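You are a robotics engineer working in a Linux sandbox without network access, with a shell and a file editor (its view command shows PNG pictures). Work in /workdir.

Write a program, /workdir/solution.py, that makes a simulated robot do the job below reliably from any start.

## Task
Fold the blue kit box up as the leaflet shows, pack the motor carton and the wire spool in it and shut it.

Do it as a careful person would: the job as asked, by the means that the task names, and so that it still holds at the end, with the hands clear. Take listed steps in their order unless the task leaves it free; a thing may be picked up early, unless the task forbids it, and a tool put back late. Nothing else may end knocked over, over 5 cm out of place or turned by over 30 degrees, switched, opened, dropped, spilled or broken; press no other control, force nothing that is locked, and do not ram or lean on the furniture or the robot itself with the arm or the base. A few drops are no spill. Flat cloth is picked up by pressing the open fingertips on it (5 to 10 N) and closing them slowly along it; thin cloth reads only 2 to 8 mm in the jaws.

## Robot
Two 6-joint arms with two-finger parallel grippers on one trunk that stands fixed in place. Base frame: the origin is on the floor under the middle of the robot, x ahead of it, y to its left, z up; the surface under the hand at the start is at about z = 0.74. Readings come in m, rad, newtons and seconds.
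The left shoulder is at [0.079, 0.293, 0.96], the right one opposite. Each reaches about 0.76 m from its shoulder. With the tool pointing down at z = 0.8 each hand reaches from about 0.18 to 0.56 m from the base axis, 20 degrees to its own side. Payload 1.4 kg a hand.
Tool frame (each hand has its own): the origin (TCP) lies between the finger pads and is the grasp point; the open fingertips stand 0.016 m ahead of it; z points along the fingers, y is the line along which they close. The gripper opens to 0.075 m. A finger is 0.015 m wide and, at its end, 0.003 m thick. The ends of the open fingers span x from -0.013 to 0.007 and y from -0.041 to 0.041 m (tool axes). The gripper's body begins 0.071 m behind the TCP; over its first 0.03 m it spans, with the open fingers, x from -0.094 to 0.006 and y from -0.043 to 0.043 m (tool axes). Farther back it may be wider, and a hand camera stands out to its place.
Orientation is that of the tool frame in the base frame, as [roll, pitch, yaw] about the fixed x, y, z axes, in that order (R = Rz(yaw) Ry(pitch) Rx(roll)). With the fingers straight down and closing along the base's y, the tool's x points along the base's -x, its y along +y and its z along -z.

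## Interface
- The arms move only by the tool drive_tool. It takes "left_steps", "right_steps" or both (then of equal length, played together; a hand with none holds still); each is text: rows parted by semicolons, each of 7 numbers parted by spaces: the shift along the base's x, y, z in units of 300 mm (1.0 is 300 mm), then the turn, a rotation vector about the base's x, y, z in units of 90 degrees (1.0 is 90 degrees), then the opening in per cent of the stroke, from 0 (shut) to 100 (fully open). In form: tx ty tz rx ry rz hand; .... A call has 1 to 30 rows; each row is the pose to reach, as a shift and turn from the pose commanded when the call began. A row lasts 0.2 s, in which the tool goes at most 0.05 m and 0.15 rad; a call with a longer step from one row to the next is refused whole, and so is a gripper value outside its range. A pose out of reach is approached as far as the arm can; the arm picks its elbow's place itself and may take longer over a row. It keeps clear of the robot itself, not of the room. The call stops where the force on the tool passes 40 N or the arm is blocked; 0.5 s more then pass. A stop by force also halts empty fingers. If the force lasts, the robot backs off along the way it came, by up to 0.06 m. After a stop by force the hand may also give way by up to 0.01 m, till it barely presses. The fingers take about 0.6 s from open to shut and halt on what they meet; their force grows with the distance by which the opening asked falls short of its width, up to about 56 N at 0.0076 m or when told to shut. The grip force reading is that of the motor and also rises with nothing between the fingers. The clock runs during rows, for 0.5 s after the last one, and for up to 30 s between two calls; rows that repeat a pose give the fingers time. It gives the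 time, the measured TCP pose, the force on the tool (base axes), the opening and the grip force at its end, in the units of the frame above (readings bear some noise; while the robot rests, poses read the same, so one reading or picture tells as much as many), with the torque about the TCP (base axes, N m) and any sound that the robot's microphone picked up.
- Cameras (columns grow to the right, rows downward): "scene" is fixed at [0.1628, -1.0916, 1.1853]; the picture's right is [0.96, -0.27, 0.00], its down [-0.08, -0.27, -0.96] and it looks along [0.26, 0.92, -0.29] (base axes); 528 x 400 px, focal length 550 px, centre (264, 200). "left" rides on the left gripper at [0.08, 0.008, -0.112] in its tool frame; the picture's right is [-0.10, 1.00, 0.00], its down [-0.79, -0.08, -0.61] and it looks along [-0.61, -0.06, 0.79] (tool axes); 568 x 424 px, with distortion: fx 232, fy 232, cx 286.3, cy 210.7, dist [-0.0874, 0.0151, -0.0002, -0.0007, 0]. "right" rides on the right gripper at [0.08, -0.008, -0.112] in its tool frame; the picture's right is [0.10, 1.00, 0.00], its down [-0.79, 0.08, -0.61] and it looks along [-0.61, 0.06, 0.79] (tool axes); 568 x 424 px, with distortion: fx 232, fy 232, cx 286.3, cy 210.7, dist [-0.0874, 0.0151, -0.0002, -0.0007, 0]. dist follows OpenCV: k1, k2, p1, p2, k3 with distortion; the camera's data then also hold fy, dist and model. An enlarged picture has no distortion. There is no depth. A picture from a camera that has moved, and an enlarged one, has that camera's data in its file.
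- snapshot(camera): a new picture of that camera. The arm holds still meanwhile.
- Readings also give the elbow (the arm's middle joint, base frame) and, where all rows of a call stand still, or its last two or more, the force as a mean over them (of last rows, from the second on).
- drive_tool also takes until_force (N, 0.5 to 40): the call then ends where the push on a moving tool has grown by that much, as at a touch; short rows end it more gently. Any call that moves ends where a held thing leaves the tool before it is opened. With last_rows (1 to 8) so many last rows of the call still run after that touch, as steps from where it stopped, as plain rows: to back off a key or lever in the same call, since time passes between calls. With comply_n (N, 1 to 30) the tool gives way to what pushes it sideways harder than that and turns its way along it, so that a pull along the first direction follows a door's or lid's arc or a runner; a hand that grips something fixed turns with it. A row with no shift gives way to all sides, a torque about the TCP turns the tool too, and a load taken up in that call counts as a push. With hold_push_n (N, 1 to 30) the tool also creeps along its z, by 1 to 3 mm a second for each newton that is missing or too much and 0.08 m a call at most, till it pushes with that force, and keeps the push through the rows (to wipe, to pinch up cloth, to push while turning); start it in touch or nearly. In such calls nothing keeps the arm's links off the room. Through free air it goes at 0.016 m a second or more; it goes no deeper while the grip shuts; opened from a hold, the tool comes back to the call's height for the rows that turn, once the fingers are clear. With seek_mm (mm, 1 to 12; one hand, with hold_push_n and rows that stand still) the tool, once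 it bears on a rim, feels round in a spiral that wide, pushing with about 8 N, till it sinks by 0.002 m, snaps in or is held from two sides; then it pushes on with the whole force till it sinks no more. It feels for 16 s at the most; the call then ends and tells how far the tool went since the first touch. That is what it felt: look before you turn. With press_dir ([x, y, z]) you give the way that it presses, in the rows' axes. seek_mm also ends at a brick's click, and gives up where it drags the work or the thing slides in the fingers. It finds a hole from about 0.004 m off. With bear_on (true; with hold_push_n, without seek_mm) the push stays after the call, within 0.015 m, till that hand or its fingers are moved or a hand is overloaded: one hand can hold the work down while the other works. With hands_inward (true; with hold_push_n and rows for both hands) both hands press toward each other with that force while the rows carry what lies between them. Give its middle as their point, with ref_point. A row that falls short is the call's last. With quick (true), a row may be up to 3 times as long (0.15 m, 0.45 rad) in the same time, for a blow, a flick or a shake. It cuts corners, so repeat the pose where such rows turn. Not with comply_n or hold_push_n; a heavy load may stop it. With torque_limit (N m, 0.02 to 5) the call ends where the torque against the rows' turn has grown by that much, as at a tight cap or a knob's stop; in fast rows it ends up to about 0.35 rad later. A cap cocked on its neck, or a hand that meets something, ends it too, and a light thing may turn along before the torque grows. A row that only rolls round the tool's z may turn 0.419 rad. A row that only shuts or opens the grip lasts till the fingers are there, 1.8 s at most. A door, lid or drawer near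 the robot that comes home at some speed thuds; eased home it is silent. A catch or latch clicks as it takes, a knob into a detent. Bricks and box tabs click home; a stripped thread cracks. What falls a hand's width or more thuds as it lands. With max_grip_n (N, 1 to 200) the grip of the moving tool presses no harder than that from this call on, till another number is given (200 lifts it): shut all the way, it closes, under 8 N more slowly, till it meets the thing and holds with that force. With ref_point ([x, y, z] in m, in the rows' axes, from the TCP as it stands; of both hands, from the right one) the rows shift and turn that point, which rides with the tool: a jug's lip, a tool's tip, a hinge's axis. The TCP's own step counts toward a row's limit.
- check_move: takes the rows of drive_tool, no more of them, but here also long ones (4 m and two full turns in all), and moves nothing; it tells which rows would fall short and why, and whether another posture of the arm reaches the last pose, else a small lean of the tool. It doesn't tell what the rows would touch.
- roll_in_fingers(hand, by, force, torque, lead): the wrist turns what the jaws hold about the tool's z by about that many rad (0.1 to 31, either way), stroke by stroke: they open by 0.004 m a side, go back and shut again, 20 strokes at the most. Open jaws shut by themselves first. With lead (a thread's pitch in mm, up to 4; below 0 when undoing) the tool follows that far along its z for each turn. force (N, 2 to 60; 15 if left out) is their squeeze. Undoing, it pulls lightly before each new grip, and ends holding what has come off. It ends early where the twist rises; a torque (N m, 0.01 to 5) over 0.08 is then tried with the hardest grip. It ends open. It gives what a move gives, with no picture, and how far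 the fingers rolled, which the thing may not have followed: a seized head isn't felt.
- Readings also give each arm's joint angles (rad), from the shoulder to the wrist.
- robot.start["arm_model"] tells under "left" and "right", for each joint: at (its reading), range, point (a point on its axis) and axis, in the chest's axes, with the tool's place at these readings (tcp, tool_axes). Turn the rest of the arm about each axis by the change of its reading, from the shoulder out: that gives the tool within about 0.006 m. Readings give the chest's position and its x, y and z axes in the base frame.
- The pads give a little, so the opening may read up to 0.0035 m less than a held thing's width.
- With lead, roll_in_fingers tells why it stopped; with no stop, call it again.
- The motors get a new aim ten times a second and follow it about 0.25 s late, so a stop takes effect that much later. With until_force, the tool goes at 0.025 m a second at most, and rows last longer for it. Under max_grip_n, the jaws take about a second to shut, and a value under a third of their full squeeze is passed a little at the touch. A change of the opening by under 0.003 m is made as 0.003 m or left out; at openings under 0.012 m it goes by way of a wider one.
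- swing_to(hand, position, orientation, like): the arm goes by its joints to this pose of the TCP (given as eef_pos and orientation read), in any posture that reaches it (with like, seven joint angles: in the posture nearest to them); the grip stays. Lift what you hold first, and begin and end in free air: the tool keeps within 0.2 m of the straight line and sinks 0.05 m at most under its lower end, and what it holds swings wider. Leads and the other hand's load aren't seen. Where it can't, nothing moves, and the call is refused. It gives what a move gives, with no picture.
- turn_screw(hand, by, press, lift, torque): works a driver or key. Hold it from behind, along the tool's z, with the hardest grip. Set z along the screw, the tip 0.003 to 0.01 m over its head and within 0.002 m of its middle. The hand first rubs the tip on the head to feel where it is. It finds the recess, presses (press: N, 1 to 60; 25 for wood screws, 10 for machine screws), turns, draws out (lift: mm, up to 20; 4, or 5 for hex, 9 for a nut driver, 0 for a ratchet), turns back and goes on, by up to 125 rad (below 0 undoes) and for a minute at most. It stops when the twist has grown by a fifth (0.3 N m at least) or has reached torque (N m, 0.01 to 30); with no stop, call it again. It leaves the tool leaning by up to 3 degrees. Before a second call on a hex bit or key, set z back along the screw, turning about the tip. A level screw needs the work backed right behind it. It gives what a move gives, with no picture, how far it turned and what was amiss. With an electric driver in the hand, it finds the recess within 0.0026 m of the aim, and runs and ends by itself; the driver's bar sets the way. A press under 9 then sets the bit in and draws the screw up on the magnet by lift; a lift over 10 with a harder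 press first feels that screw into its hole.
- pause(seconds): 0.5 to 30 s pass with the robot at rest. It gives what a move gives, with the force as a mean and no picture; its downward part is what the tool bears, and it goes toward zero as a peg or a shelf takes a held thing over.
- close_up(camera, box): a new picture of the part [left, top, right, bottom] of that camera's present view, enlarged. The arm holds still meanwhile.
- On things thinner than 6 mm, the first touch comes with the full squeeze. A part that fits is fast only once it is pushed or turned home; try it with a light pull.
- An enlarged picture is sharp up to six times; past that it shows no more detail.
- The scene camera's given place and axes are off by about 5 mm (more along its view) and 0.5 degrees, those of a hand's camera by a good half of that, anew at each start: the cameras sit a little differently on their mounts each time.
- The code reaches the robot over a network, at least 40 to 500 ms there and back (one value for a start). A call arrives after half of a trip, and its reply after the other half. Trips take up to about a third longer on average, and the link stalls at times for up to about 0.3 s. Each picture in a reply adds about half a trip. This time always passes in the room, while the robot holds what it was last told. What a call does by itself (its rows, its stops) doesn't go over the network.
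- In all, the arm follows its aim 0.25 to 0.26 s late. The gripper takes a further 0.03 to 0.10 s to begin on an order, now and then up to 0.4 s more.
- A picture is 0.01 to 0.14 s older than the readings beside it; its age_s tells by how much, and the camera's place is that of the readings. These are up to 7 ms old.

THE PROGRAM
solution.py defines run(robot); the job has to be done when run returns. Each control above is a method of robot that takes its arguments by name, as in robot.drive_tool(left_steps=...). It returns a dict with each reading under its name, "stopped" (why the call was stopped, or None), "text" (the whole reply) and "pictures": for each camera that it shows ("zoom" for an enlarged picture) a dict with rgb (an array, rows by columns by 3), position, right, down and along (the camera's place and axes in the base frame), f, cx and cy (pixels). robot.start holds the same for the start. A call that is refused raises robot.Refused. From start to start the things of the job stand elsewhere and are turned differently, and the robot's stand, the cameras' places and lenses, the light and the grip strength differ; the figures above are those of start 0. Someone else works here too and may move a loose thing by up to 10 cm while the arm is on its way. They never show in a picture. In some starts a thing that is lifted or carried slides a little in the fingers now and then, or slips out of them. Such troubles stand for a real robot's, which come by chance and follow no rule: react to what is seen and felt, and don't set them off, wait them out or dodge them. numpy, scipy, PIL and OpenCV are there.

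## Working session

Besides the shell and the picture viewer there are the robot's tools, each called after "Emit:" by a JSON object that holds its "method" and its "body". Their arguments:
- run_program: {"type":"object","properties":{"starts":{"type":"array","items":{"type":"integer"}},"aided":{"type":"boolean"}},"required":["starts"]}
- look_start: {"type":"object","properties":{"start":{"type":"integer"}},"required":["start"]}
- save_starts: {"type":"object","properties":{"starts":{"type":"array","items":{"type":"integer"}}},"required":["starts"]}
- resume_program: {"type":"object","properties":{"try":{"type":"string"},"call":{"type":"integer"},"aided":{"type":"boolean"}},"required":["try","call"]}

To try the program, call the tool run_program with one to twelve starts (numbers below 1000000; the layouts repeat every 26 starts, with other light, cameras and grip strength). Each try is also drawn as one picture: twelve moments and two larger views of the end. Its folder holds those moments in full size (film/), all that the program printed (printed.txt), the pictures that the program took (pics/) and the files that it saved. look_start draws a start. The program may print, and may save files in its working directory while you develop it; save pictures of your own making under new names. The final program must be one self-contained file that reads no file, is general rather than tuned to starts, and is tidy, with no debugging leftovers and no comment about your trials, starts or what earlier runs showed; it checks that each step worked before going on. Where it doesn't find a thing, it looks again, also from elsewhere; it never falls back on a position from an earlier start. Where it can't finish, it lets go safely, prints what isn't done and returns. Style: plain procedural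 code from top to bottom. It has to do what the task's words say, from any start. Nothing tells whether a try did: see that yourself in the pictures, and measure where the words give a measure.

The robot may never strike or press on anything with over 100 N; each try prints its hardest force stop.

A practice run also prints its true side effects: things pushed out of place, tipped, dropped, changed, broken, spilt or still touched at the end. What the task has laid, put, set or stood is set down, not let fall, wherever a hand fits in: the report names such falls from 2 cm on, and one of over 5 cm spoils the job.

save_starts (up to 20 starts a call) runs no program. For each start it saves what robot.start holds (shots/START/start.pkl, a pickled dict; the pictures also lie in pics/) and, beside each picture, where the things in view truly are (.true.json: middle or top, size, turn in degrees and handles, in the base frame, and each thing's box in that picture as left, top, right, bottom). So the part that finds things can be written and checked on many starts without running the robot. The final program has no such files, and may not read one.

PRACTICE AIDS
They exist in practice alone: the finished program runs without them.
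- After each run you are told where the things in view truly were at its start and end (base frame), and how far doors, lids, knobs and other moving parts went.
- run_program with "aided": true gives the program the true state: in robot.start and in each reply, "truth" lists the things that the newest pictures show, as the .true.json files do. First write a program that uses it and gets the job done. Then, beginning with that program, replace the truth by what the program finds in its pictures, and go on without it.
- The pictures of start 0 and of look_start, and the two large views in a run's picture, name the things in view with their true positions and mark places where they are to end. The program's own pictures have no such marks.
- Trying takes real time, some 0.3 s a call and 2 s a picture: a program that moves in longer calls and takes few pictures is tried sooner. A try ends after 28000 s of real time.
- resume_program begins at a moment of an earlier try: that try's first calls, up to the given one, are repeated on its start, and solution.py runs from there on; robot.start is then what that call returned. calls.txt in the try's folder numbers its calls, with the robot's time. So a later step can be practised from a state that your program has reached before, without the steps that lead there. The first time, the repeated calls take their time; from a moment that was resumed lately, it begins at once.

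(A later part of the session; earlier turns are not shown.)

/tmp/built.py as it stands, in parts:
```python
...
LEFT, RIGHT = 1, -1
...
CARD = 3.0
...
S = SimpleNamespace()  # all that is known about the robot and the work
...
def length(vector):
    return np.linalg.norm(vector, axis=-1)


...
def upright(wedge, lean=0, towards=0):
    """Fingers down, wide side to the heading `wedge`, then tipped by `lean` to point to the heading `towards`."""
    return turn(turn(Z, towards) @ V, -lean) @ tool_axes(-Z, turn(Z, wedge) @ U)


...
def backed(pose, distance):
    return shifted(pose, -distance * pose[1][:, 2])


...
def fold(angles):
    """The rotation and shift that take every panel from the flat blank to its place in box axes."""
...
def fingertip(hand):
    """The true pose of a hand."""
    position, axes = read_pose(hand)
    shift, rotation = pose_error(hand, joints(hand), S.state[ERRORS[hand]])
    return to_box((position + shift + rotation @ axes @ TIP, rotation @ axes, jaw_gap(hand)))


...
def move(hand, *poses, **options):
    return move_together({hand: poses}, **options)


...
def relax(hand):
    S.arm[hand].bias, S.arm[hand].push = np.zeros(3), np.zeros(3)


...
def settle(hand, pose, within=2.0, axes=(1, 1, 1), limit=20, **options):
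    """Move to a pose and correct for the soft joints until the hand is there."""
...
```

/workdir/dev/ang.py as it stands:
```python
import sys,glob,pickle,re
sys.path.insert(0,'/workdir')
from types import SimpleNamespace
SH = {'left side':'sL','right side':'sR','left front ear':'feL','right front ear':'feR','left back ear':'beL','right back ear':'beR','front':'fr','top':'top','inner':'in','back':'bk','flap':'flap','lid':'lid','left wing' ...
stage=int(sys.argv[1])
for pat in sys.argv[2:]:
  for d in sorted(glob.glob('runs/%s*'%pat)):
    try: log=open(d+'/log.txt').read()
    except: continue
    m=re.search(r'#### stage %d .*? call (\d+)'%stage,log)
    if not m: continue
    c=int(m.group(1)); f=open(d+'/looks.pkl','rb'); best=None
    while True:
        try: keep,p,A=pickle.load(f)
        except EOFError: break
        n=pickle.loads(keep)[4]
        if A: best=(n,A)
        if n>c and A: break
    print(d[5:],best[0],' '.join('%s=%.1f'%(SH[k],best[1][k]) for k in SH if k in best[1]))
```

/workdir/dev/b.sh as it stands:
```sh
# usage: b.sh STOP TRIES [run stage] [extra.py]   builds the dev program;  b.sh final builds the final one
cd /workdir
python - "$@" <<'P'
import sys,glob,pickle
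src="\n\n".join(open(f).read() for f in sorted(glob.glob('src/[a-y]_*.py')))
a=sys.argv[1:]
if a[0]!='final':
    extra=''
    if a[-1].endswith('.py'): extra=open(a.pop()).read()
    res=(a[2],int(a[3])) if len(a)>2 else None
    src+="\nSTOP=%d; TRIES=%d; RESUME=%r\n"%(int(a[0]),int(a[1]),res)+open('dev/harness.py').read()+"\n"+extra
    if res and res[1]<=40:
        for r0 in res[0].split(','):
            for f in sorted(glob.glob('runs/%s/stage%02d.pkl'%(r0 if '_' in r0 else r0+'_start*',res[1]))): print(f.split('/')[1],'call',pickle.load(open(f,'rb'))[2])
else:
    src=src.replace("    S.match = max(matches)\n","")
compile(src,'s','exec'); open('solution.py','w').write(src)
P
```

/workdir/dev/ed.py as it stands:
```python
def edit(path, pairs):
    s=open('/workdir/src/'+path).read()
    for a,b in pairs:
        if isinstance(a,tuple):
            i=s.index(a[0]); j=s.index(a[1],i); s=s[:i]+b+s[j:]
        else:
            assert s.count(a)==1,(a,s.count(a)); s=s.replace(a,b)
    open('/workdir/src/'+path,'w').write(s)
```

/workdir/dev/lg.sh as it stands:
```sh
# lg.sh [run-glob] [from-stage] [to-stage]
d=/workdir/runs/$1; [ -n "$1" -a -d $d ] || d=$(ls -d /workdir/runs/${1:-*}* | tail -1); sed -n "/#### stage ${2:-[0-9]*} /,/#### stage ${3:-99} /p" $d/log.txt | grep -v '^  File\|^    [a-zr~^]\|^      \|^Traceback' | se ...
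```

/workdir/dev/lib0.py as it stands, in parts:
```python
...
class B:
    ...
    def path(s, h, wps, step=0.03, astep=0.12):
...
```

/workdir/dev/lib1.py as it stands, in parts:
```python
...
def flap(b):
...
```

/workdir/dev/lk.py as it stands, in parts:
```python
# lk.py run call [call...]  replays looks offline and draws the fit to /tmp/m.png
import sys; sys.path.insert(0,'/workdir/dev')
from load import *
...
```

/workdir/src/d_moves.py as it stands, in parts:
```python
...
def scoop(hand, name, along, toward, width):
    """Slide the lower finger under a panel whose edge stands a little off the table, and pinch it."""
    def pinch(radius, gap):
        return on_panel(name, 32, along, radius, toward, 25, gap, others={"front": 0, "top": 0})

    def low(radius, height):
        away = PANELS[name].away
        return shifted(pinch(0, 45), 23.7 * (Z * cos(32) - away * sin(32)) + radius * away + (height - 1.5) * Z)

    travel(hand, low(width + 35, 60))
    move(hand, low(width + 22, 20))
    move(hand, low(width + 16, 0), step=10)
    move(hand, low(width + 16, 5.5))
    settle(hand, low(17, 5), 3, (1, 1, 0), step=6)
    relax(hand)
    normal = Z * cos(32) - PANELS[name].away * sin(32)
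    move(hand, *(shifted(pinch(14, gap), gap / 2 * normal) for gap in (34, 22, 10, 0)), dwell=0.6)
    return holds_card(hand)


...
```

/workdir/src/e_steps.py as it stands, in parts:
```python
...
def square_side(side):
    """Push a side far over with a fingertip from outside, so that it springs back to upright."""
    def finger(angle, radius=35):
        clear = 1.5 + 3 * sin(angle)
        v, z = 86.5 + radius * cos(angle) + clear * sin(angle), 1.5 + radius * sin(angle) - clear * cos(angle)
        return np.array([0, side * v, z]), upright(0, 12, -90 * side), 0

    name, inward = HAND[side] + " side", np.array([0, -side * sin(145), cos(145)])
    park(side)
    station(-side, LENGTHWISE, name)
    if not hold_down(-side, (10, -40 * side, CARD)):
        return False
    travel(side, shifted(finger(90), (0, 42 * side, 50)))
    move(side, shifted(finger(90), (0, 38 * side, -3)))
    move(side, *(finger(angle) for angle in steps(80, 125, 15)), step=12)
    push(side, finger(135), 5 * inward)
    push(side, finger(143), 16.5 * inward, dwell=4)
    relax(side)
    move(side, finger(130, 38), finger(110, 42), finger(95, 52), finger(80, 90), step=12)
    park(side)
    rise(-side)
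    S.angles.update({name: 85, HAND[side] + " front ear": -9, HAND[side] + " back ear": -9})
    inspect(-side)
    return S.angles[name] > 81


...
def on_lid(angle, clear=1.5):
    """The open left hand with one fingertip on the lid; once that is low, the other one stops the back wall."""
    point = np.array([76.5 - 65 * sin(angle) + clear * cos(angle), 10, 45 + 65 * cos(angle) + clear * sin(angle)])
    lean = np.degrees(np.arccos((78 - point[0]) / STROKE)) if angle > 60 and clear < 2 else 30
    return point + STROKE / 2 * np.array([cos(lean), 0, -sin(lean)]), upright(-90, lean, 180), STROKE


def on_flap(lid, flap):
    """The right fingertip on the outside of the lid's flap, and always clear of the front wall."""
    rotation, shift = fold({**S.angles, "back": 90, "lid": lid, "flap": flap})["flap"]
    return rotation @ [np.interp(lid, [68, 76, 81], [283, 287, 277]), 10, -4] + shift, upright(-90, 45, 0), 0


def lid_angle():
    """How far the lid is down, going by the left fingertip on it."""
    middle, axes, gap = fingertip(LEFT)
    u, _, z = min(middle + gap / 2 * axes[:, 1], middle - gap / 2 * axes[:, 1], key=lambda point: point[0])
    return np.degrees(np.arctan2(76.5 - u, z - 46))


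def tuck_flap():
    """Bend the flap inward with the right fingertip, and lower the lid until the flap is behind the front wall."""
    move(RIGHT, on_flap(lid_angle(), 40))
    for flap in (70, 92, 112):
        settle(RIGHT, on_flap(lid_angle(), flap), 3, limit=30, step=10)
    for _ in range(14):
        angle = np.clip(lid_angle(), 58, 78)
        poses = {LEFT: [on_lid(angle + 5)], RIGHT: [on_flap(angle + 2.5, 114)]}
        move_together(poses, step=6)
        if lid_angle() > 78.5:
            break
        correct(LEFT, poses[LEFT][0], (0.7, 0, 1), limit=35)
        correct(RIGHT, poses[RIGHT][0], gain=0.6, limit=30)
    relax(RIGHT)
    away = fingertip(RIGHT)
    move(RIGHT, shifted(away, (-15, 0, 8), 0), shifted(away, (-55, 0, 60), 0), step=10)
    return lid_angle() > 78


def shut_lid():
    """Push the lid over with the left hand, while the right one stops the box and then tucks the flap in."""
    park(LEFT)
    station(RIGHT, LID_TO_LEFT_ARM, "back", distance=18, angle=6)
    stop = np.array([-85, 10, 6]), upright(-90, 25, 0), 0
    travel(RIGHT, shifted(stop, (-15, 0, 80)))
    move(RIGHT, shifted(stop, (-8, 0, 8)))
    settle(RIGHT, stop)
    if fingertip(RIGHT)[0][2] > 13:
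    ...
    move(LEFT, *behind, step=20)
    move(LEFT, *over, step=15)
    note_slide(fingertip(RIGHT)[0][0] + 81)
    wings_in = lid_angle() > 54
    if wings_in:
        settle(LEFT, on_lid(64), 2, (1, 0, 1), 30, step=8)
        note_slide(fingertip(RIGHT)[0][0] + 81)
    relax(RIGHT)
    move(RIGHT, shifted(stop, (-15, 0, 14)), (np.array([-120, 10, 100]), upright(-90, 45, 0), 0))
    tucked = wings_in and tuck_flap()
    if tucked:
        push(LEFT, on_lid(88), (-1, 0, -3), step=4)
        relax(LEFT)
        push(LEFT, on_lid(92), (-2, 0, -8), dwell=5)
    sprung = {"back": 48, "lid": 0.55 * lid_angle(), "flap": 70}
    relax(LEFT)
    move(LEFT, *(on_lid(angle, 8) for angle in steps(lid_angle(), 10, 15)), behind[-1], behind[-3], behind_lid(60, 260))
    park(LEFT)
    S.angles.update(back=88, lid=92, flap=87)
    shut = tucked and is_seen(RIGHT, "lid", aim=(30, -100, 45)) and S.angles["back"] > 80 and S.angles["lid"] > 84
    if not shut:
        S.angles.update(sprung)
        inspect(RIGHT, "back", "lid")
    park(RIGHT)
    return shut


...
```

```bash
cd /workdir; cat > /tmp/e1.py <<'E'
import sys; sys.path.insert(0,'/workdir/dev')
from ed import edit
edit('e_steps.py', [
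(('def on_flap(','def lid_angle('),'''def on_corner(angle, flap):
    """The open right hand with one fingertip on the lid and the other one on the lid's flap."""
    places = fold({**S.angles, "back": 87, "lid": angle + 3, "flap": flap})
    upper, lower = (places[name][0] @ [u, 10, -CARD / 2] + places[name][1] for name, u in (("lid", 239), ("flap", 287)))
    return (upper + lower) / 2, upright(-90, (2 * angle + flap) / 2 - 90, 0), length(upper - lower)


'''),
(('def tuck_flap(','def shut_lid('),'''def tuck_flap():
    """Bend the flap inward between the right jaws, and lower the lid until the flap is behind the front wall."""
    settle(RIGHT, backed(on_corner(64, 70), 20), 3)
    move(RIGHT, on_corner(64, 70), on_corner(66, 90), step=8)
    for angle in (68, 72, 76, 80):
        settle(RIGHT, on_corner(angle, 112), 2.5, step=6)
    settle(LEFT, on_lid(80), 2, (1, 0, 1), step=6)
    tucked = lid_angle() > 77
    relax(RIGHT)
    move(RIGHT, backed(fingertip(RIGHT), 15), backed(fingertip(RIGHT), 80), step=10)
    return tucked


'''),
('np.array([-120, 10, 100])','np.array([-120, 10, 115])'),
('S.angles["back"] > 80 and S.angles["lid"] > 84','S.angles["back"] > 78 and S.angles["back"] + S.angles["lid"] > 175'),
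('back=88, lid=92, flap=87','back=87, lid=94, flap=85'),
])
E
python /tmp/e1.py; sh dev/b.sh 24 1 094 23;  python dev/dry.py 23 24 | tail; python dev/lk.py 094_start122 567; sed -n '/^def on_corner/,/^def lid_angle/p' src/e_steps.py
```

```text
094_start122 call 525
094_start123 call 548
094_start125 call 551
094_start126 call 554
094_start127 call 531
094_start128 call 550
094_start129 call 568
094_start130 call 520
094_start144 call 519
094_start42 call 546
567 True ('lid',) [432.16 -67.63 102.58] top 84>84/86 inner 95>95/93 back 88>85/87 flap 87>87/84 right wing 93>93/89
def on_corner(angle, flap):
    """The open right hand with one fingertip on the lid and the other one on the lid's flap."""
    places = fold({**S.angles, "back": 87, "lid": angle + 3, "flap": flap})
    upper, lower = (places[name][0] @ [u, 10, -CARD / 2] + places[name][1] for name, u in (("lid", 239), ("flap", 287)))
    return (upper + lower) / 2, upright(-90, (2 * angle + flap) / 2 - 90, 0), length(upper - lower)


def lid_angle():
```

View /tmp/m.png

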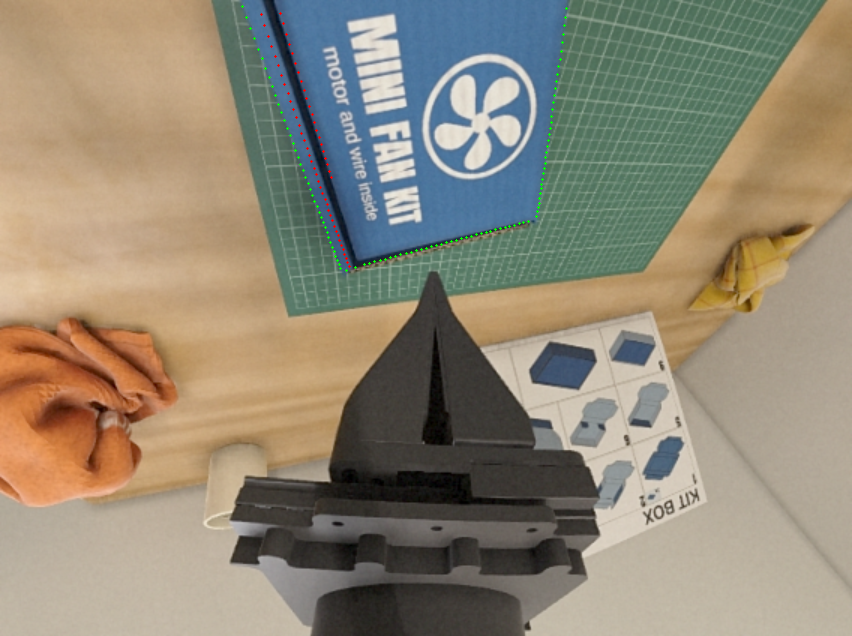

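Emit:
{"method": "resume_program", "body": {"try": "094_start129", "call": 568, "aided": true}}

```text
start 129: the program ran to its end; ended at 1149 s after 50 calls; force stops 1, the hardest at 40 N; side effects: none; picture: runs/095_start129/film.png
truly, at the start (base frame, m): blue kit box middle [0.363, -0.137, 0.741], turned -73.0 degrees; motor carton middle [0.423, 0.173, 0.754], turned 97.0 degrees; blue kit box inside top [0.365, -0.137, 0.743], turned -73.0 degrees; wire spool middle [0.405, -0.373, 0.753], turned -98.0 degrees; duster middle [0.642, 0.35, 0.76], its own corners [[0.691, 0.378, 0.746], [0.735, 0.305, 0.741], [0.643, 0.376, 0.78], [0.59, 0.427, 0.741]], 20% lying open; blue kit box right front ear middle [0.298, -0.269, 0.741], turned to -0.0 degrees (shut 90.0, open 0.0); blue kit box right side middle [0.394, -0.241, 0.741], turned to 0.0 degrees (shut 90.0, open 0.0)
truly, at the end (base frame, m): motor carton middle [0.396, -0.07, 0.757], turned -166.0 degrees; blue kit box inside top [0.432, -0.068, 0.743], turned 13.0 degrees; blue kit box wall top middle [0.449, -0.141, 0.785], turned to 86.7 degrees (shut 90.0, open 0.0); blue kit box front wall middle [0.45, -0.144, 0.763], turned to 89.3 degrees (shut 90.0, open 0.0); blue kit box lid flap middle [0.447, -0.133, 0.761], turned to 84.1 degrees (shut 90.0, open 0.0); blue kit box left side middle [0.349, -0.089, 0.763], turned to 91.4 degrees (shut 90.0, open 0.0); blue kit box left lid wing middle [0.351, -0.083, 0.765], turned to 88.2 degrees (shut 90.0, open 0.0); blue kit box lid middle [0.431, -0.063, 0.781], turned to 95.4 degrees (shut 90.0, open 0.0); blue kit box left back ear middle [0.356, -0.012, 0.762], turned to 89.4 degrees (shut 90.0, open 0.0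); blue kit box right lid wing middle [0.512, -0.046, 0.765], turned to 88.6 degrees (shut 90.0, open 0.0); blue kit box right side middle [0.517, -0.05, 0.763], turned to 89.7 degrees (shut 90.0, open 0.0); blue kit box back wall middle [0.415, 0.006, 0.763], turned to 87.2 degrees (shut 90.0, open 0.0); duster middle [0.642, 0.35, 0.76], its own corners [[0.691, 0.378, 0.746], [0.735, 0.305, 0.741], [0.643, 0.376, 0.78], [0.59, 0.427, 0.741]], 20% lying open
truly, parts that move: blue kit box right front ear turns from 90 (shut) to 0 (open) degrees: -0 at the start, -18.7 to 157.6 on the way, 89.5 at the end; blue kit box right side turns from 90 (shut) to 0 (open) degrees: 0 at the start, -0.1 to 142.9 on the way, 89.7 at the end; blue kit box left back ear turns from 90 (shut) to 0 (open) degrees: 0 at the start, -28.3 to 163.9 on the way, 89.4 at the end; blue kit box left side turns from 90 (shut) to 0 (open) degrees: 0 at the start, -0.2 to 146.8 on the way, 91.4 at the end; blue kit box left lid wing turns from 90 (shut) to 0 (open) degrees: 0 at the start, 0 to 151.4 on the way, 88.2 at the end; blue kit box front wall turns from 90 (shut) to 0 (open) degrees: -0 at the start, -0 to 90.8 on the way, 89.3 at the end; blue kit box wall top turns from 90 (shut) to 0 (open) degrees: -0 at the start, -0 to 94.7 on the way, 86.7 at the end; blue kit box inner wall turns from 90 (shut) to 0 (open) degrees: -0 at the start, -0 to 127.4 on the way, 92.4 at the end
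from ('094_start129', 23)
end 24 calls 618 retries []
```

```bash
cd /workdir; sh dev/lg.sh 095_start129 23 99 | tail -n +22
```

```text
 589 l 247 10 21 > 249 11 21 F-1,2,-0 g0 box(0,2,0,t0) 
 590 l 79 10 132 > 83 14 132 F3,2,-0 g0 box(-5,1,1,t0) flap=69 lid=10 bk=80 
 591 l 41 10 58 > 51 11 57 F4,2,1 g75 box(-8,0,0,t0) lid=60 bk=91 beR=94 
 592 l 48 10 52 > 49 11 52 F0,-1,1 g75  lid=63 
 593 r -120 10 115 > -119 10 116 F3,6,-0 g0  
 594 r -51 10 115 > -52 7 116 F-0,-5,-0 g41  
 595 r -51 10 115 > -52 12 111 b1,2,-1 F-1,5,-1 g41  
 596 r -51 10 115 > -50 10 117 b2,0,2 F-1,6,-1 g41  
 597 r -46 10 88 > -47 9 94 b2,0,2 F-1,-2,1 g36  flap=77 lid=68 beR=90 
 598 r -43 10 83 > -49 9 89 b2,0,2 F-1,7,1 g29  flap=88 lid=71 bk=88 
 599 r -43 10 83 > -49 8 83 b7,1,-4 F-2,-1,2 g29  flap=93 lid=73 bk=87 
 600 r -43 10 83 > -44 8 80 b12,2,-4 F-4,-3,2 g29  flap=104 beL=92 lid=75 bk=85 
 601 r -43 10 83 > -44 9 80 b12,4,-1 F-3,-3,1 g29  beL=91 
 602 r -45 10 74 > -42 10 78 b13,5,2 F-2,1,2 g29  flap=106 
 603 r -45 10 74 > -44 11 74 b10,5,-2 F-2,0,1 g30 box(1,2,-1,t0) flap=104 lid=77 
 604 r -47 10 65 > -46 11 66 b10,5,-2 F-1,3,2 g29 box(1,2,-1,t0) lid=80 
 605 r -48 10 57 > -47 12 57 b10,5,-2 F-1,1,0 g30 box(1,2,-1,t0) lid=84 
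 606 r -48 10 57 > -47 12 55 b9,3,-3 F0,5,2 g30 box(1,2,-1,t0) 
 607 l 45 10 39 > 50 9 41 F2,2,0 g75 box(4,2,-1,t0) flap=101 
 608 l 45 10 39 > 49 9 40 b-4,0,-2 F2,-3,1 g75 box(4,2,-1,t0) 
 609 l 45 10 39 > 48 9 40 b-7,0,-3 F5,3,3 g75 box(2,2,-1,t0) flap=104 bk=86 
 610 l 45 10 39 > 47 9 40 b-9,0,-3 F5,1,1 g75 box(1,2,-1,t0) 
 611 r -103 12 112 > -102 14 110 F1,1,-1 g29 box(-4,2,0,t0) flap=90 
 612 l 45 10 31 > 35 8 26 b-9,0,-3 F3,2,4 g75 box(-10,0,0,t0) flap=85 lid=95 
 613 l 45 10 27 > 36 7 24 F-1,-1,5 g75 box(-10,0,0,t0) 
 614 l 213 10 223 > 210 11 220 F-1,-2,0 g0 box(-10,1,0,t0) 
 615 l travel 375 20 150 > 376 19 150 box(-10,1,0,t0) 
 616 r travel -38 -17 151 > -39 -17 150 box(-10,1,0,t0) 
LOOK 617 r 104/0.60 108/0.63 ok [434.9 -72.2 102.9] err [-0.2 -1.4 -0.3] flap 85/84 lid 95/95 bk 85/87 cpu1.9
 618 r travel -199 153 150 > -197 150 147  
#### end 24 call 618 time 1148.4 real 60
```

```bash
cd /workdir; for s in 125 126 129; do echo == $s; sh dev/lg.sh 094_start$s 8 9 | grep -v travel | cut -c1-130; done; python dev/ang.py 9 094 | cut -c1-200
```

```text
== 125
#### stage 8 square the left side call 187 top -0.0 time 366.2 real 229
LOOK 190 r 195/0.85 ok [408.4 -1.2 -3.2] err [ 0.1 -0.6 -0.8] sL 58/59 cpu0.9
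 192 r 10 -40 11 > 12 -39 15 F-4,-2,1 g0  
 193 r 10 -40 11 > 11 -40 11 b-2,-0,-4 F1,1,0 g0  
 194 r 10 -40 3 > 7 -45 1 b-2,-0,-4 F-1,-2,14 g0  
LOOK 196 l 183/0.82 ok [408.6 -1.3 -3.3] err [ 0.3 -0.7 -0.9] cpu0.2
 198 l 0 129 34 > 1 130 35 F0,0,1 g0  
 199 l 0 70 32 > -0 85 34 F0,3,0 g0  sL=97 
 200 l 0 64 29 > -1 73 26 F-1,5,3 g0  sL=123 
 201 l 0 61 25 > -2 64 19 F0,9,10 g0  sL=142 feL=-18 beL=-18 
 202 l 0 107 89 > -4 105 84 F0,-0,-2 g0  sL=82 feL=-5 beL=-5 
 204 r 7 -45 85 > 5 -43 82 F-2,-1,-0 g0  
LOOK 206 r 201/0.79 ok [408.1 -1. -3.2] err [-0.2 -0.5 -0.8] beR -8/-5 cpu0.2
 207 l -93 296 158 > -93 296 155 F0,0,-2 g0  
 208 r -58 -91 114 > -59 -92 110 F-0,1,-1 g0  
#### again 8 call 209
LOOK 211 r 203/0.79 ok [408.6 -1.7 -3.3] err [ 0.3 -1.2 -0.9] beR -8/-5 sL 81/82 cpu1.3
 213 r 10 -40 11 > 12 -39 14 F-0,-0,2 g0  
 214 r 10 -40 11 > 10 -39 12 b-2,-1,-3 F0,-0,0 g0  
 215 r 10 -40 3 > 6 -46 1 b-2,-1,-3 F1,1,14 g0  
LOOK 217 l 127/0.77 ok [408.4 -1.8 -3.2] err [ 0.1 -1.2 -0.8] beR -8/-5 cpu0.1
 219 l 0 129 34 > 1 131 35 F-3,1,2 g0  
 220 l 0 70 32 > -1 77 34 F-2,3,2 g0  sL=112 
 221 l 0 64 29 > -1 65 25 F5,2,3 g0  sL=137 
 222 l 0 61 25 > -1 60 20 F-2,8,10 g0  sL=146 feL=-28 beL=-28 
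 223 l 0 107 89 > -3 106 85 F-4,1,-2 g0  sL=86 feL=-12 beL=-12 
 225 r 6 -46 85 > 3 -46 81 F1,-1,-1 g0  
LOOK 227 r 226/0.83 ok [408.5 -1. -3.1] err [ 0.2 -0.5 -0.7] beR -8/-5 cpu0.2
#### stage 9 fold the left front ear in call 227 top -0.0 time 447.6 real 272
== 126
#### stage 8 square the left side call 192 top -0.0 time 282.0 real 187
LOOK 195 r 199/0.93 ok [410.8 -6.4 -4.5] err [ 0.3 -1.1 0.2] sL 59/58 cpu1.0
 197 r 10 -40 11 > 11 -37 14 F-1,-1,1 g0  
 198 r 10 -40 11 > 9 -40 10 b-1,-3,-3 F-1,0,0 g0  
 199 r 10 -40 3 > 5 -44 2 b-1,-3,-3 F-4,-1,15 g0  
LOOK 201 l 198/0.88 ok [410.1 -6.2 -4.4] err [-0.4 -0.9 0.2] cpu0.2
 203 l 0 129 34 > 1 131 35 F0,-0,2 g0  
 204 l 0 70 32 > -1 84 36 F-3,6,3 g0  sL=97 
 205 l 0 64 29 > -1 72 26 F-0,5,3 g0  sL=125 
 206 l 0 61 25 > -2 63 19 F-2,9,9 g0  feL=-20 sL=143 beL=-19 
 207 l 0 107 89 > -3 108 85 F1,-1,-1 g0  feL=-6 sL=82 beL=-6 
 209 r 6 -45 85 > 4 -45 83 F-0,-0,-3 g0  
LOOK 211 r 216/0.86 ok [410.8 -6.5 -4.5] err [ 0.3 -0.1 0.1] beL -10/-6 cpu0.2
 212 l -102 299 160 > -102 299 159 F1,-1,-0 g0  
 213 r -60 -88 116 > -62 -88 113 F-0,-1,0 g0  
#### again 8 call 214
LOOK 216 r 226/0.83 ok [410. -6.5 -4.6] err [-0.4 -0.2 0. ] sL 81/82 beL -10/-6 cpu1.3
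 218 r 10 -40 11 > 10 -38 15 F-1,0,0 g0  
 219 r 10 -40 11 > 11 -40 11 b-0,-2,-3 F1,2,0 g0  
 220 r 10 -40 3 > 7 -46 2 b-0,-2,-3 F-1,-1,15 g0  
LOOK 222 l 162/0.90 ok [411.5 -6.9 -4.7] err [ 1.1 -0.5 -0.1] beL -10/-6 cpu0.2
 224 l 0 129 34 > 0 131 35 F1,-0,0 g0  
 225 l 0 70 32 > 1 77 35 F-3,3,0 g0  sL=111 
 226 l 0 64 29 > -0 64 26 F-6,4,2 g0  sL=136 
 227 l 0 61 25 > -0 58 21 F-1,9,11 g0  feL=-29 sL=147 beL=-29 
 228 l 0 107 89 > -2 107 87 F4,-2,-0 g0  feL=-13 sL=87 beL=-12 
 230 r 5 -45 85 > 3 -44 82 F0,0,-1 g0  
LOOK 232 r 250/0.93 ok [410.7 -6.6 -4.4] err [ 0.2 -0.2 0.2] cpu0.1
#### stage 9 fold the left front ear in call 232 top -0.0 time 346.2 real 229
== 129
#### stage 8 square the left side call 215 top -0.0 time 366.9 real 217
LOOK 218 r 204/0.90 ok [404.6 -4.5 4. ] err [-0.4 -0.7 -0.3] sL 60/59 beR -9/-6 cpu1.0
 220 r 10 -40 11 > 12 -38 14 F-0,0,0 g0  
 221 r 10 -40 11 > 11 -39 12 b-2,-1,-3 F-4,-1,2 g0  
 222 r 10 -40 3 > 6 -44 1 b-2,-1,-3 F-2,-1,15 g0  
LOOK 224 l 231/0.88 ok [405. -4.9 3.9] err [-0. -1.1 -0.4] beR -10/-6 cpu0.2
 226 l 0 129 34 > 1 132 35 F-3,2,1 g0  
 227 l 0 70 32 > -2 86 32 F-3,4,1 g0  sL=96 
 228 l 0 64 29 > -2 78 24 F-2,7,4 g0  sL=116 
 229 l 0 61 25 > -2 68 18 F-2,9,10 g0  beL=-14 sL=141 feL=-14 
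 230 l 0 107 89 > -2 108 85 F2,-1,-1 g0  beL=-1 sL=81 feL=-1 
 232 r 5 -43 85 > 3 -44 80 F-0,0,-1 g0  
LOOK 234 r 198/0.84 ok [405.3 -4.4 4. ] err [ 0.3 0.4 -0.2] beR -10/-6 cpu0.2
 235 l -50 309 160 > -48 309 159 F-1,0,-0 g0  
 236 r -72 -81 114 > -72 -81 110 F-0,0,-1 g0  
#### again 8 call 237
LOOK 239 r 197/0.83 ok [404.9 -4.7 4. ] err [-0.1 0.1 -0.3] sL 80/81 beR -10/-6 cpu1.0
 241 r 10 -40 11 > 10 -38 14 F-0,2,1 g0  
 242 r 10 -40 11 > 10 -39 11 b0,-2,-3 F0,-0,0 g0  
 243 r 10 -40 3 > 6 -43 2 b0,-2,-3 F1,-1,14 g0  
LOOK 245 l 165/0.85 ok [405.2 -4.6 4. ] err [ 0.2 0.1 -0.3] beR -11/-6 cpu0.2
 247 l 0 129 34 > 2 133 37 F-1,1,1 g0  
 248 l 0 70 32 > -1 78 35 F-2,4,1 g0  sL=108 
 249 l 0 64 29 > -1 65 25 F-3,4,4 g0  sL=135 
 250 l 0 61 25 > -2 59 20 F-1,9,12 g0  beL=-28 sL=147 feL=-28 
 251 l 0 107 89 > -2 107 86 F1,0,-1 g0  beL=-12 sL=86 feL=-12 
 253 r 6 -44 85 > 4 -43 83 F-0,1,-1 g0  
LOOK 255 r 254/0.85 ok [405.3 -5.1 3.9] err [ 0.3 -0.3 -0.4] beR -11/-6 cpu0.1
#### stage 9 fold the left front ear in call 255 top 0.0 time 440.5 real 257
094_start122 208 sL=81.1 sR=82.5 feL=-0.8 feR=-6.7 beL=-0.9 beR=-6.7 fr=0.0 top=-0.0 in=-0.0 bk=0.1 lid=-0.1 wR=0.0
094_start123 221 sL=83.8 sR=83.2 feL=-11.0 feR=-9.0 beL=-11.1 beR=-9.0 fr=0.0 top=-0.0 in=-0.0 bk=0.0 lid=-0.1 wR=0.0
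094_start125 229 sL=86.3 sR=82.0 feL=-11.6 feR=-4.7 beL=-11.6 beR=-4.7 fr=0.1 top=-0.0 in=0.0 bk=0.1 lid=-0.1 wR=0.0
094_start126 234 sL=86.7 sR=81.6 feL=-12.6 feR=-5.1 beL=-12.5 beR=-5.1 fr=0.0 top=-0.0 in=-0.0 bk=0.1 lid=-0.1 wR=0.0
094_start127 223 sL=82.0 sR=81.5 feL=-6.2 feR=-4.4 beL=-6.3 beR=-4.3 fr=0.0 top=-0.0 in=-0.0 bk=0.1 lid=-0.1 wR=0.0
094_start128 232 sL=81.8 sR=83.9 feL=-5.1 feR=-11.3 beL=-5.0 beR=-11.3 fr=0.0 top=-0.0 in=-0.0 bk=0.1 lid=-0.1 wR=0.0
094_start129 257 sL=86.3 sR=82.3 feL=-11.7 feR=-5.7 beL=-11.8 beR=-5.7 fr=0.1 top=0.0 in=0.0 bk=0.1 lid=-0.1 wR=0.0
094_start130 208 sL=82.0 sR=85.1 feL=-5.5 feR=-14.0 beL=-5.5 beR=-14.0 fr=0.0 top=-0.0 in=-0.0 bk=0.1 lid=-0.1 wR=0.0
094_start144 207 sL=82.6 sR=81.0 feL=-7.0 feR=-0.8 beL=-7.0 beR=-0.9 fr=0.0 top=-0.0 in=-0.0 bk=0.1 lid=-0.1 wR=0.0
094_start42 208 sL=81.0 sR=81.4 feL=-1.5 feR=-3.9 beL=-1.5 beR=-3.8 fr=0.0 top=-0.0 in=-0.0 bk=0.1 lid=-0.1 wR=0.0
```

```bash
cd /workdir; sed -i 's/return S.angles\[name\] > 81/return S.angles[name] > 79/; s/aim=(30, -100, 45)/aim=(30, -85, 45)/' src/e_steps.py; for s in 42 122 123 125 126 127 128 129 130 144; do echo == $s; grep "ITEM" runs/094_start$s/log.txt | cut -d' ' -f2- | tr -s ' ' | cut -c1-90; done | head -90; cat runs/094_start129/printed.txt | head; grep '!' runs/094_start129/log.txt | cut -c1-150
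```

```text
== 42
14 carton [380. 330. 20.] 0.81 c0.13 true [379. 323. 22.] z754 t0
16 carton [378. 328. 20.] 0.89 c0.23 true [379. 323. 22.] z754 t0
18 carton [376. 326. 20.] 0.89 c0.25 true [379. 323. 22.] z754 t0
29 carton [450.2 395.4 16. ] 0.90 c0.23 true [456. 390. 15.] z754 t0
32 spool [ 364. -210. 0.] 0.88 c0.11 true [ 367. -215. -88.] z753 t0
34 spool [ 368. -212. 0.] 0.90 c0.17 true [ 367. -215. -88.] z753 t0
36 spool [ 368. -212. 0.] 0.89 c0.17 true [ 367. -215. -88.] z753 t0
48 spool [ 450.7 -374.9 0. ] 0.95 c0.22 true [ 451. -375. -111.] z753 t0
500 carton [446.2 397.4 16. ] 0.90 c0.23 true [450.1 395.1 15.8] z754 t0
502 carton [446.2 397.4 16. ] 0.90 c0.23 true [450.1 395.1 15.8] z754 t0
520 carton [392.9 -35.6 324. ] 0.81 c0.24 true [396.1 -36.9 -34.2] z757 t0
525 spool [ 452.7 -370.9 0. ] 0.94 c0.23 true [ 445.1 -369.9 -110.2] z753 t0
527 spool [ 452.7 -370.9 0. ] 0.93 c0.23 true [ 445.1 -369.9 -110.2] z753 t0
545 spool [450.5 -83.3 0. ] 0.91 c0.21 true [ 446.1 -84.9 -135.2] z756 t0
== 122
14 carton [396. 310. 228.] 0.89 c0.20 true [ 402. 312. -134.] z754 t0
16 carton [396. 310. 228.] 0.87 c0.22 true [ 402. 312. -134.] z754 t0
18 carton [396. 314. 228.] 0.88 c0.22 true [ 402. 312. -134.] z754 t0
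32 carton [453.1 397.9 192. ] 0.90 c0.21 true [ 460. 397. -167.] z754 t0
35 spool [ 350. -220. 0.] 0.89 c0.12 true [ 358. -221. -91.] z753 t0
37 spool [ 354. -220. 0.] 0.90 c0.20 true [ 358. -221. -91.] z753 t0
39 spool [ 354. -220. 0.] 0.89 c0.19 true [ 358. -221. -91.] z753 t0
51 spool [ 451.8 -367.1 0. ] 0.93 c0.20 true [ 457. -368. -116.] z753 t0
475 carton [451.1 401.9 192. ] 0.90 c0.21 true [ 451.7 398.5 -167.1] z754 t0
477 carton [451.1 401.9 192. ] 0.89 c0.21 true [ 451.7 398.5 -167.1] z754 t0
499 carton [402.8 -34.4 144. ] 0.73 c0.18 true [401.7 -36.5 145.9] z757 t0
504 spool [ 455.8 -365.1 0. ] 0.92 c0.19 true [ 448.7 -366.5 -116.1] z753 t0
506 spool [ 455.8 -367.1 0. ] 0.92 c0.19 true [ 448.7 -366.5 -116.1] z753 t0
524 spool [455. -89.9 0. ] 0.90 c0.19 true [ 447.7 -90.5 -140.1] z756 t0
== 123
14 carton [412. 148. 272.] 0.85 c0.22 true [405. 159. -85.] z754 t0
16 carton [414. 158. 272.] 0.84 c0.21 true [405. 159. -85.] z754 t0
18 carton [416. 160. 276.] 0.89 c0.21 true [405. 159. -85.] z754 t0
32 carton [452.6 395.7 16. ] 0.86 c0.25 true [443. 404. 16.] z754 t0
35 spool [ 434. -374. 0.] 0.87 c0.17 true [ 427. -369. -79.] z753 t0
494 carton [452.6 399.7 16. ] 0.88 c0.24 true [453.7 402. 15.7] z754 t0
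496 carton [452.6 401.7 16. ] 0.88 c0.26 true [453.7 402. 15.7] z754 t0
514 carton [399.9 -38.1 328. ] 0.77 c0.19 true [399.7 -36. -34.3] z757 t0
523 spool [ 440. -372. 0.] 0.90 c0.16 true [ 437.7 -371. -79.3] z753 t0
525 spool [ 442. -374. 0.] 0.90 c0.16 true [ 437.7 -371. -79.3] z753 t0
547 spool [453.8 -85.4 0. ] 0.89 c0.22 true [ 448.7 -84. -108.3] z756 t0
== 125
14 carton [466. 104. 8.] 0.71 c0.17 true [473. 103. 7.] z754 t0
16 carton [472. 104. 8.] 0.72 c0.07 true [473. 103. 7.] z754 t0
18 carton [472. 104. 8.] 0.79 c0.11 true [473. 103. 7.] z754 t0
35 carton [453.7 399. 16. ] 0.89 c0.20 true [454. 396. 15.] z754 t0
38 spool [ 432. -378. 0.] 0.88 c0.19 true [ 431. -372. -107.] z753 t0
501 carton [449.7 397. 16. ] 0.89 c0.20 true [450.3 397.4 15.6] z754 t0
503 carton [449.7 397. 16. ] 0.89 c0.20 true [450.3 397.4 15.6] z754 t0
526 carton [397.5 -36. 324. ] 0.73 c0.18 true [400.3 -33.6 -34.4] z757 t0
531 spool [ 432. -372. 0.] 0.92 c0.16 true [ 427.3 -370.6 -106.4] z753 t0
533 spool [ 432. -370. 0.] 0.91 c0.15 true [ 427.3 -370.6 -106.4] z753 t0
550 spool [449.4 -85.3 0. ] 0.90 c0.22 true [ 446.3 -85.6 -131.4] z756 t0
== 126
14 carton [416. 126. 320.] 0.79 c0.18 true [417. 126. -40.] z754 t0
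16 carton [418. 128. 320.] 0.85 c0.22 true [417. 126. -40.] z754 t0
18 carton [420. 128. 320.] 0.85 c0.22 true [417. 126. -40.] z754 t0
32 carton [448.8 399.3 16. ] 0.88 c0.22 true [448. 399. 15.] z754 t0
35 spool [ 414. -372. 0.] 0.88 c0.18 true [ 412. -374. -84.] z753 t0
508 carton [450.8 399.3 16. ] 0.89 c0.21 true [451.5 400.6 15.4] z754 t0
510 carton [450.8 399.3 16. ] 0.88 c0.22 true [451.5 400.6 15.4] z754 t0
528 carton [400.1 -35.5 328. ] 0.81 c0.21 true [401.5 -36.4 -33.6] z757 t0
533 spool [ 420. -372. 0.] 0.92 c0.17 true [ 415.5 -372.4 -83.6] z753 t0
535 spool [ 422. -372. 0.] 0.91 c0.16 true [ 415.5 -372.4 -83.6] z753 t0
553 spool [454.5 -87.2 0. ] 0.91 c0.22 true [ 450.5 -86.4 -109.6] z756 t0
== 127
14 carton None 0.00 c-0.00 true [525. 154. 14.] z754 t0
16 carton None 0.56 c0.13 true [525. 154. 14.] z754 t0
18 carton None 0.00 c0.00 true [525. 154. 14.] z754 t0
20 carton [522. 152. 16.] 0.79 c0.17 true [525. 154. 14.] z754 t0
22 carton [524. 154. 16.] 0.75 c0.09 true [525. 154. 14.] z754 t0
24 carton [526. 154. 12.] 0.80 c0.11 true [525. 154. 14.] z754 t0
37 carton [449.2 397.3 16. ] 0.89 c0.24 true [452. 400. 16.] z754 t0
40 spool None 0.27 c0.06 true [ 522. -316. -96.] z753 t0
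42 spool None 0.00 c0.00 true [ 522. -316. -96.] z753 t0
44 spool None 0.26 c0.04 true [ 522. -316. -96.] z753 t0
46 spool [ 524. -322. 0.] 0.85 c0.17 true [ 522. -316. -96.] z753 t0
48 spool [ 522. -318. 0.] 0.88 c0.17 true [ 522. -316. -96.] z753 t0
50 spool [ 522. -318. 0.] 0.87 c0.17 true [ 522. -316. -96.] z753 t0
64 spool [ 454.7 -372.8 0. ] 0.94 c0.21 true [ 456. -369. -106.] z753 t0
484 carton [453.2 397.3 16. ] 0.89 c0.24 true [450.6 399.7 15.8] z754 t0
486 carton [451.2 397.3 16. ] 0.89 c0.24 true [450.6 399.7 15.8] z754 t0
506 carton [395.5 -35.9 328. ] 0.81 c0.22 true [398.6 -35.3 -34.2] z757 t0
511 spool [ 456.7 -370.8 0. ] 0.94 c0.22 true [ 454.6 -369.3 -106.2] z753 t0
513 spool [ 456.7 -370.8 0. ] 0.93 c0.22 true [ 454.6 -369.3 -106.2] z753 t0
530 spool [448.6 -82.9 0. ] 0.91 c0.20 true [ 445.6 -81.3 -133.2] z756 t0
== 128
14 carton [442. 192. 140.] 0.84 c0.16 true [441. 188. 138.] z754 t0
16 carton [444. 194. 136.] 0.88 c0.22 true [441. 188. 138.] z754 t0
end 24 calls 625 retries ['8 x2']
   ! 323 stopped in row 3 (right hand): the force on the tool passed its limit at 40 N (the readings are from after the stop); the commanded pose is n
   ! 364 stopped in row 1 (right hand): the held thing left the tool; the commanded pose is now the measured one
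   ! 369 stopped in row 1 (right hand): the held thing left the tool; the commanded pose is now the measured one
   ! 388 heard: click, click
```

```bash
cd /workdir; grep -n "stage 1[12] " runs/094_start129/log.txt; sed 's/  */ /g' runs/094_start129/log.txt | awk '($1>=312 && $1<=336) || ($1=="!" && $2>=312 && $2<=336) || ($1=="LOOK" && $2>=312 && $2<=336)' | cut -c1-150; sh dev/lg.sh 094_start129 2 4 | wc -l
```

```text
334:#### stage 11 turn the box call 300 top -0.0 time 537.1 real 319
348:#### stage 12 fold the front wall up call 313 top 0.7 time 562.0 real 336
 312 r travel -87 63 106 > -86 62 105 box(1,-1,-1,t0) 
LOOK 313 r 405/0.85 ok [413.2 -19.6 86.9] err [ 0.1 -0.8 -0.4] fr 10/11 cpu1.3
 314 l travel 81 71 106 > 85 67 106 box(1,0,0,t0) 
LOOK 315 l 420/0.85 ok [412.4 -19.6 86.9] err [-0.6 -0.8 -0.4] fr 11/11 feL 96/92 cpu1.0
 316 l travel 55 0 78 > 52 4 79 box(1,-1,0,t0) 
 317 l 55 0 11 > 54 2 13 F0,0,1 g0 box(1,-1,0,t0) 
 318 l 55 0 3 > 59 5 2 F3,6,18 g0 box(1,-1,0,t0) 
 319 r travel -88 61 106 > -88 61 105 box(1,-1,0,t0) 
LOOK 320 r 337/0.81 ok [413.5 -19.3 86.9] err [ 0.4 -0.5 -0.4] sR 86/82 beR -9/-6 cpu0.2
 321 r travel -193 10 80 > -192 11 83 box(0,0,0,t0) 
 322 r -180 10 40 > -181 10 42 F-1,1,2 g45 box(0,0,0,t0) 
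 ! 323 stopped in row 3 (right hand): the force on the tool passed its limit at 40 N (the readings are from after the stop); the commanded pose is now
 324 r -174 10 20 > -175 11 24 F1,-1,-0 g45 box(0,0,0,t0) CUT 
 325 r -174 10 26 > -174 11 24 F-0,1,-1 g45 box(0,0,0,t0) 
 326 r -131 10 25 > -131 9 25 F-1,-0,0 g45 box(0,0,0,t0) 
 327 r -138 10 9 > -132 10 15 F2,0,2 g2 box(-1,0,0,t0) top=9 in=11 
 328 r -50 10 64 > -71 14 60 F-4,0,-1 g2 box(-1,1,-2,t1) fr=91 top=11 in=10 feL=94 
 329 r -123 10 25 > -122 15 27 F-4,5,5 g2 box(-1,1,-1,t0) fr=20 in=68 feL=92 
 330 l 59 3 85 > 63 7 79 F1,-1,-0 g0 box(-1,1,-1,t0) 
 332 l travel 314 101 150 > 313 101 150 box(0,2,0,t0) 
 333 r -114 10 -1 > -114 6 30 F0,2,10 g2 box(1,3,3,t0) sL=92 fr=31 top=9 in=111 feL=111 
 334 r -113 10 44 > -112 14 40 F3,-3,-2 g2 box(4,6,1,t0) sL=86 fr=36 top=2 in=68 feL=92 
 335 r -112 14 40 > -112 14 39 F-0,-0,-1 g2 box(4,6,1,t0) 
 336 r jaws 24 > 24.2 box(3,6,1,t0) in=63
74
```

```bash
cd /workdir; sed -i 's/move(hand, low(width + 16, 0), step=10)/move(hand, low(width + 16, 0), step=5)/' src/d_moves.py; sh dev/b.sh 24 3
```

```text
(no output)
```

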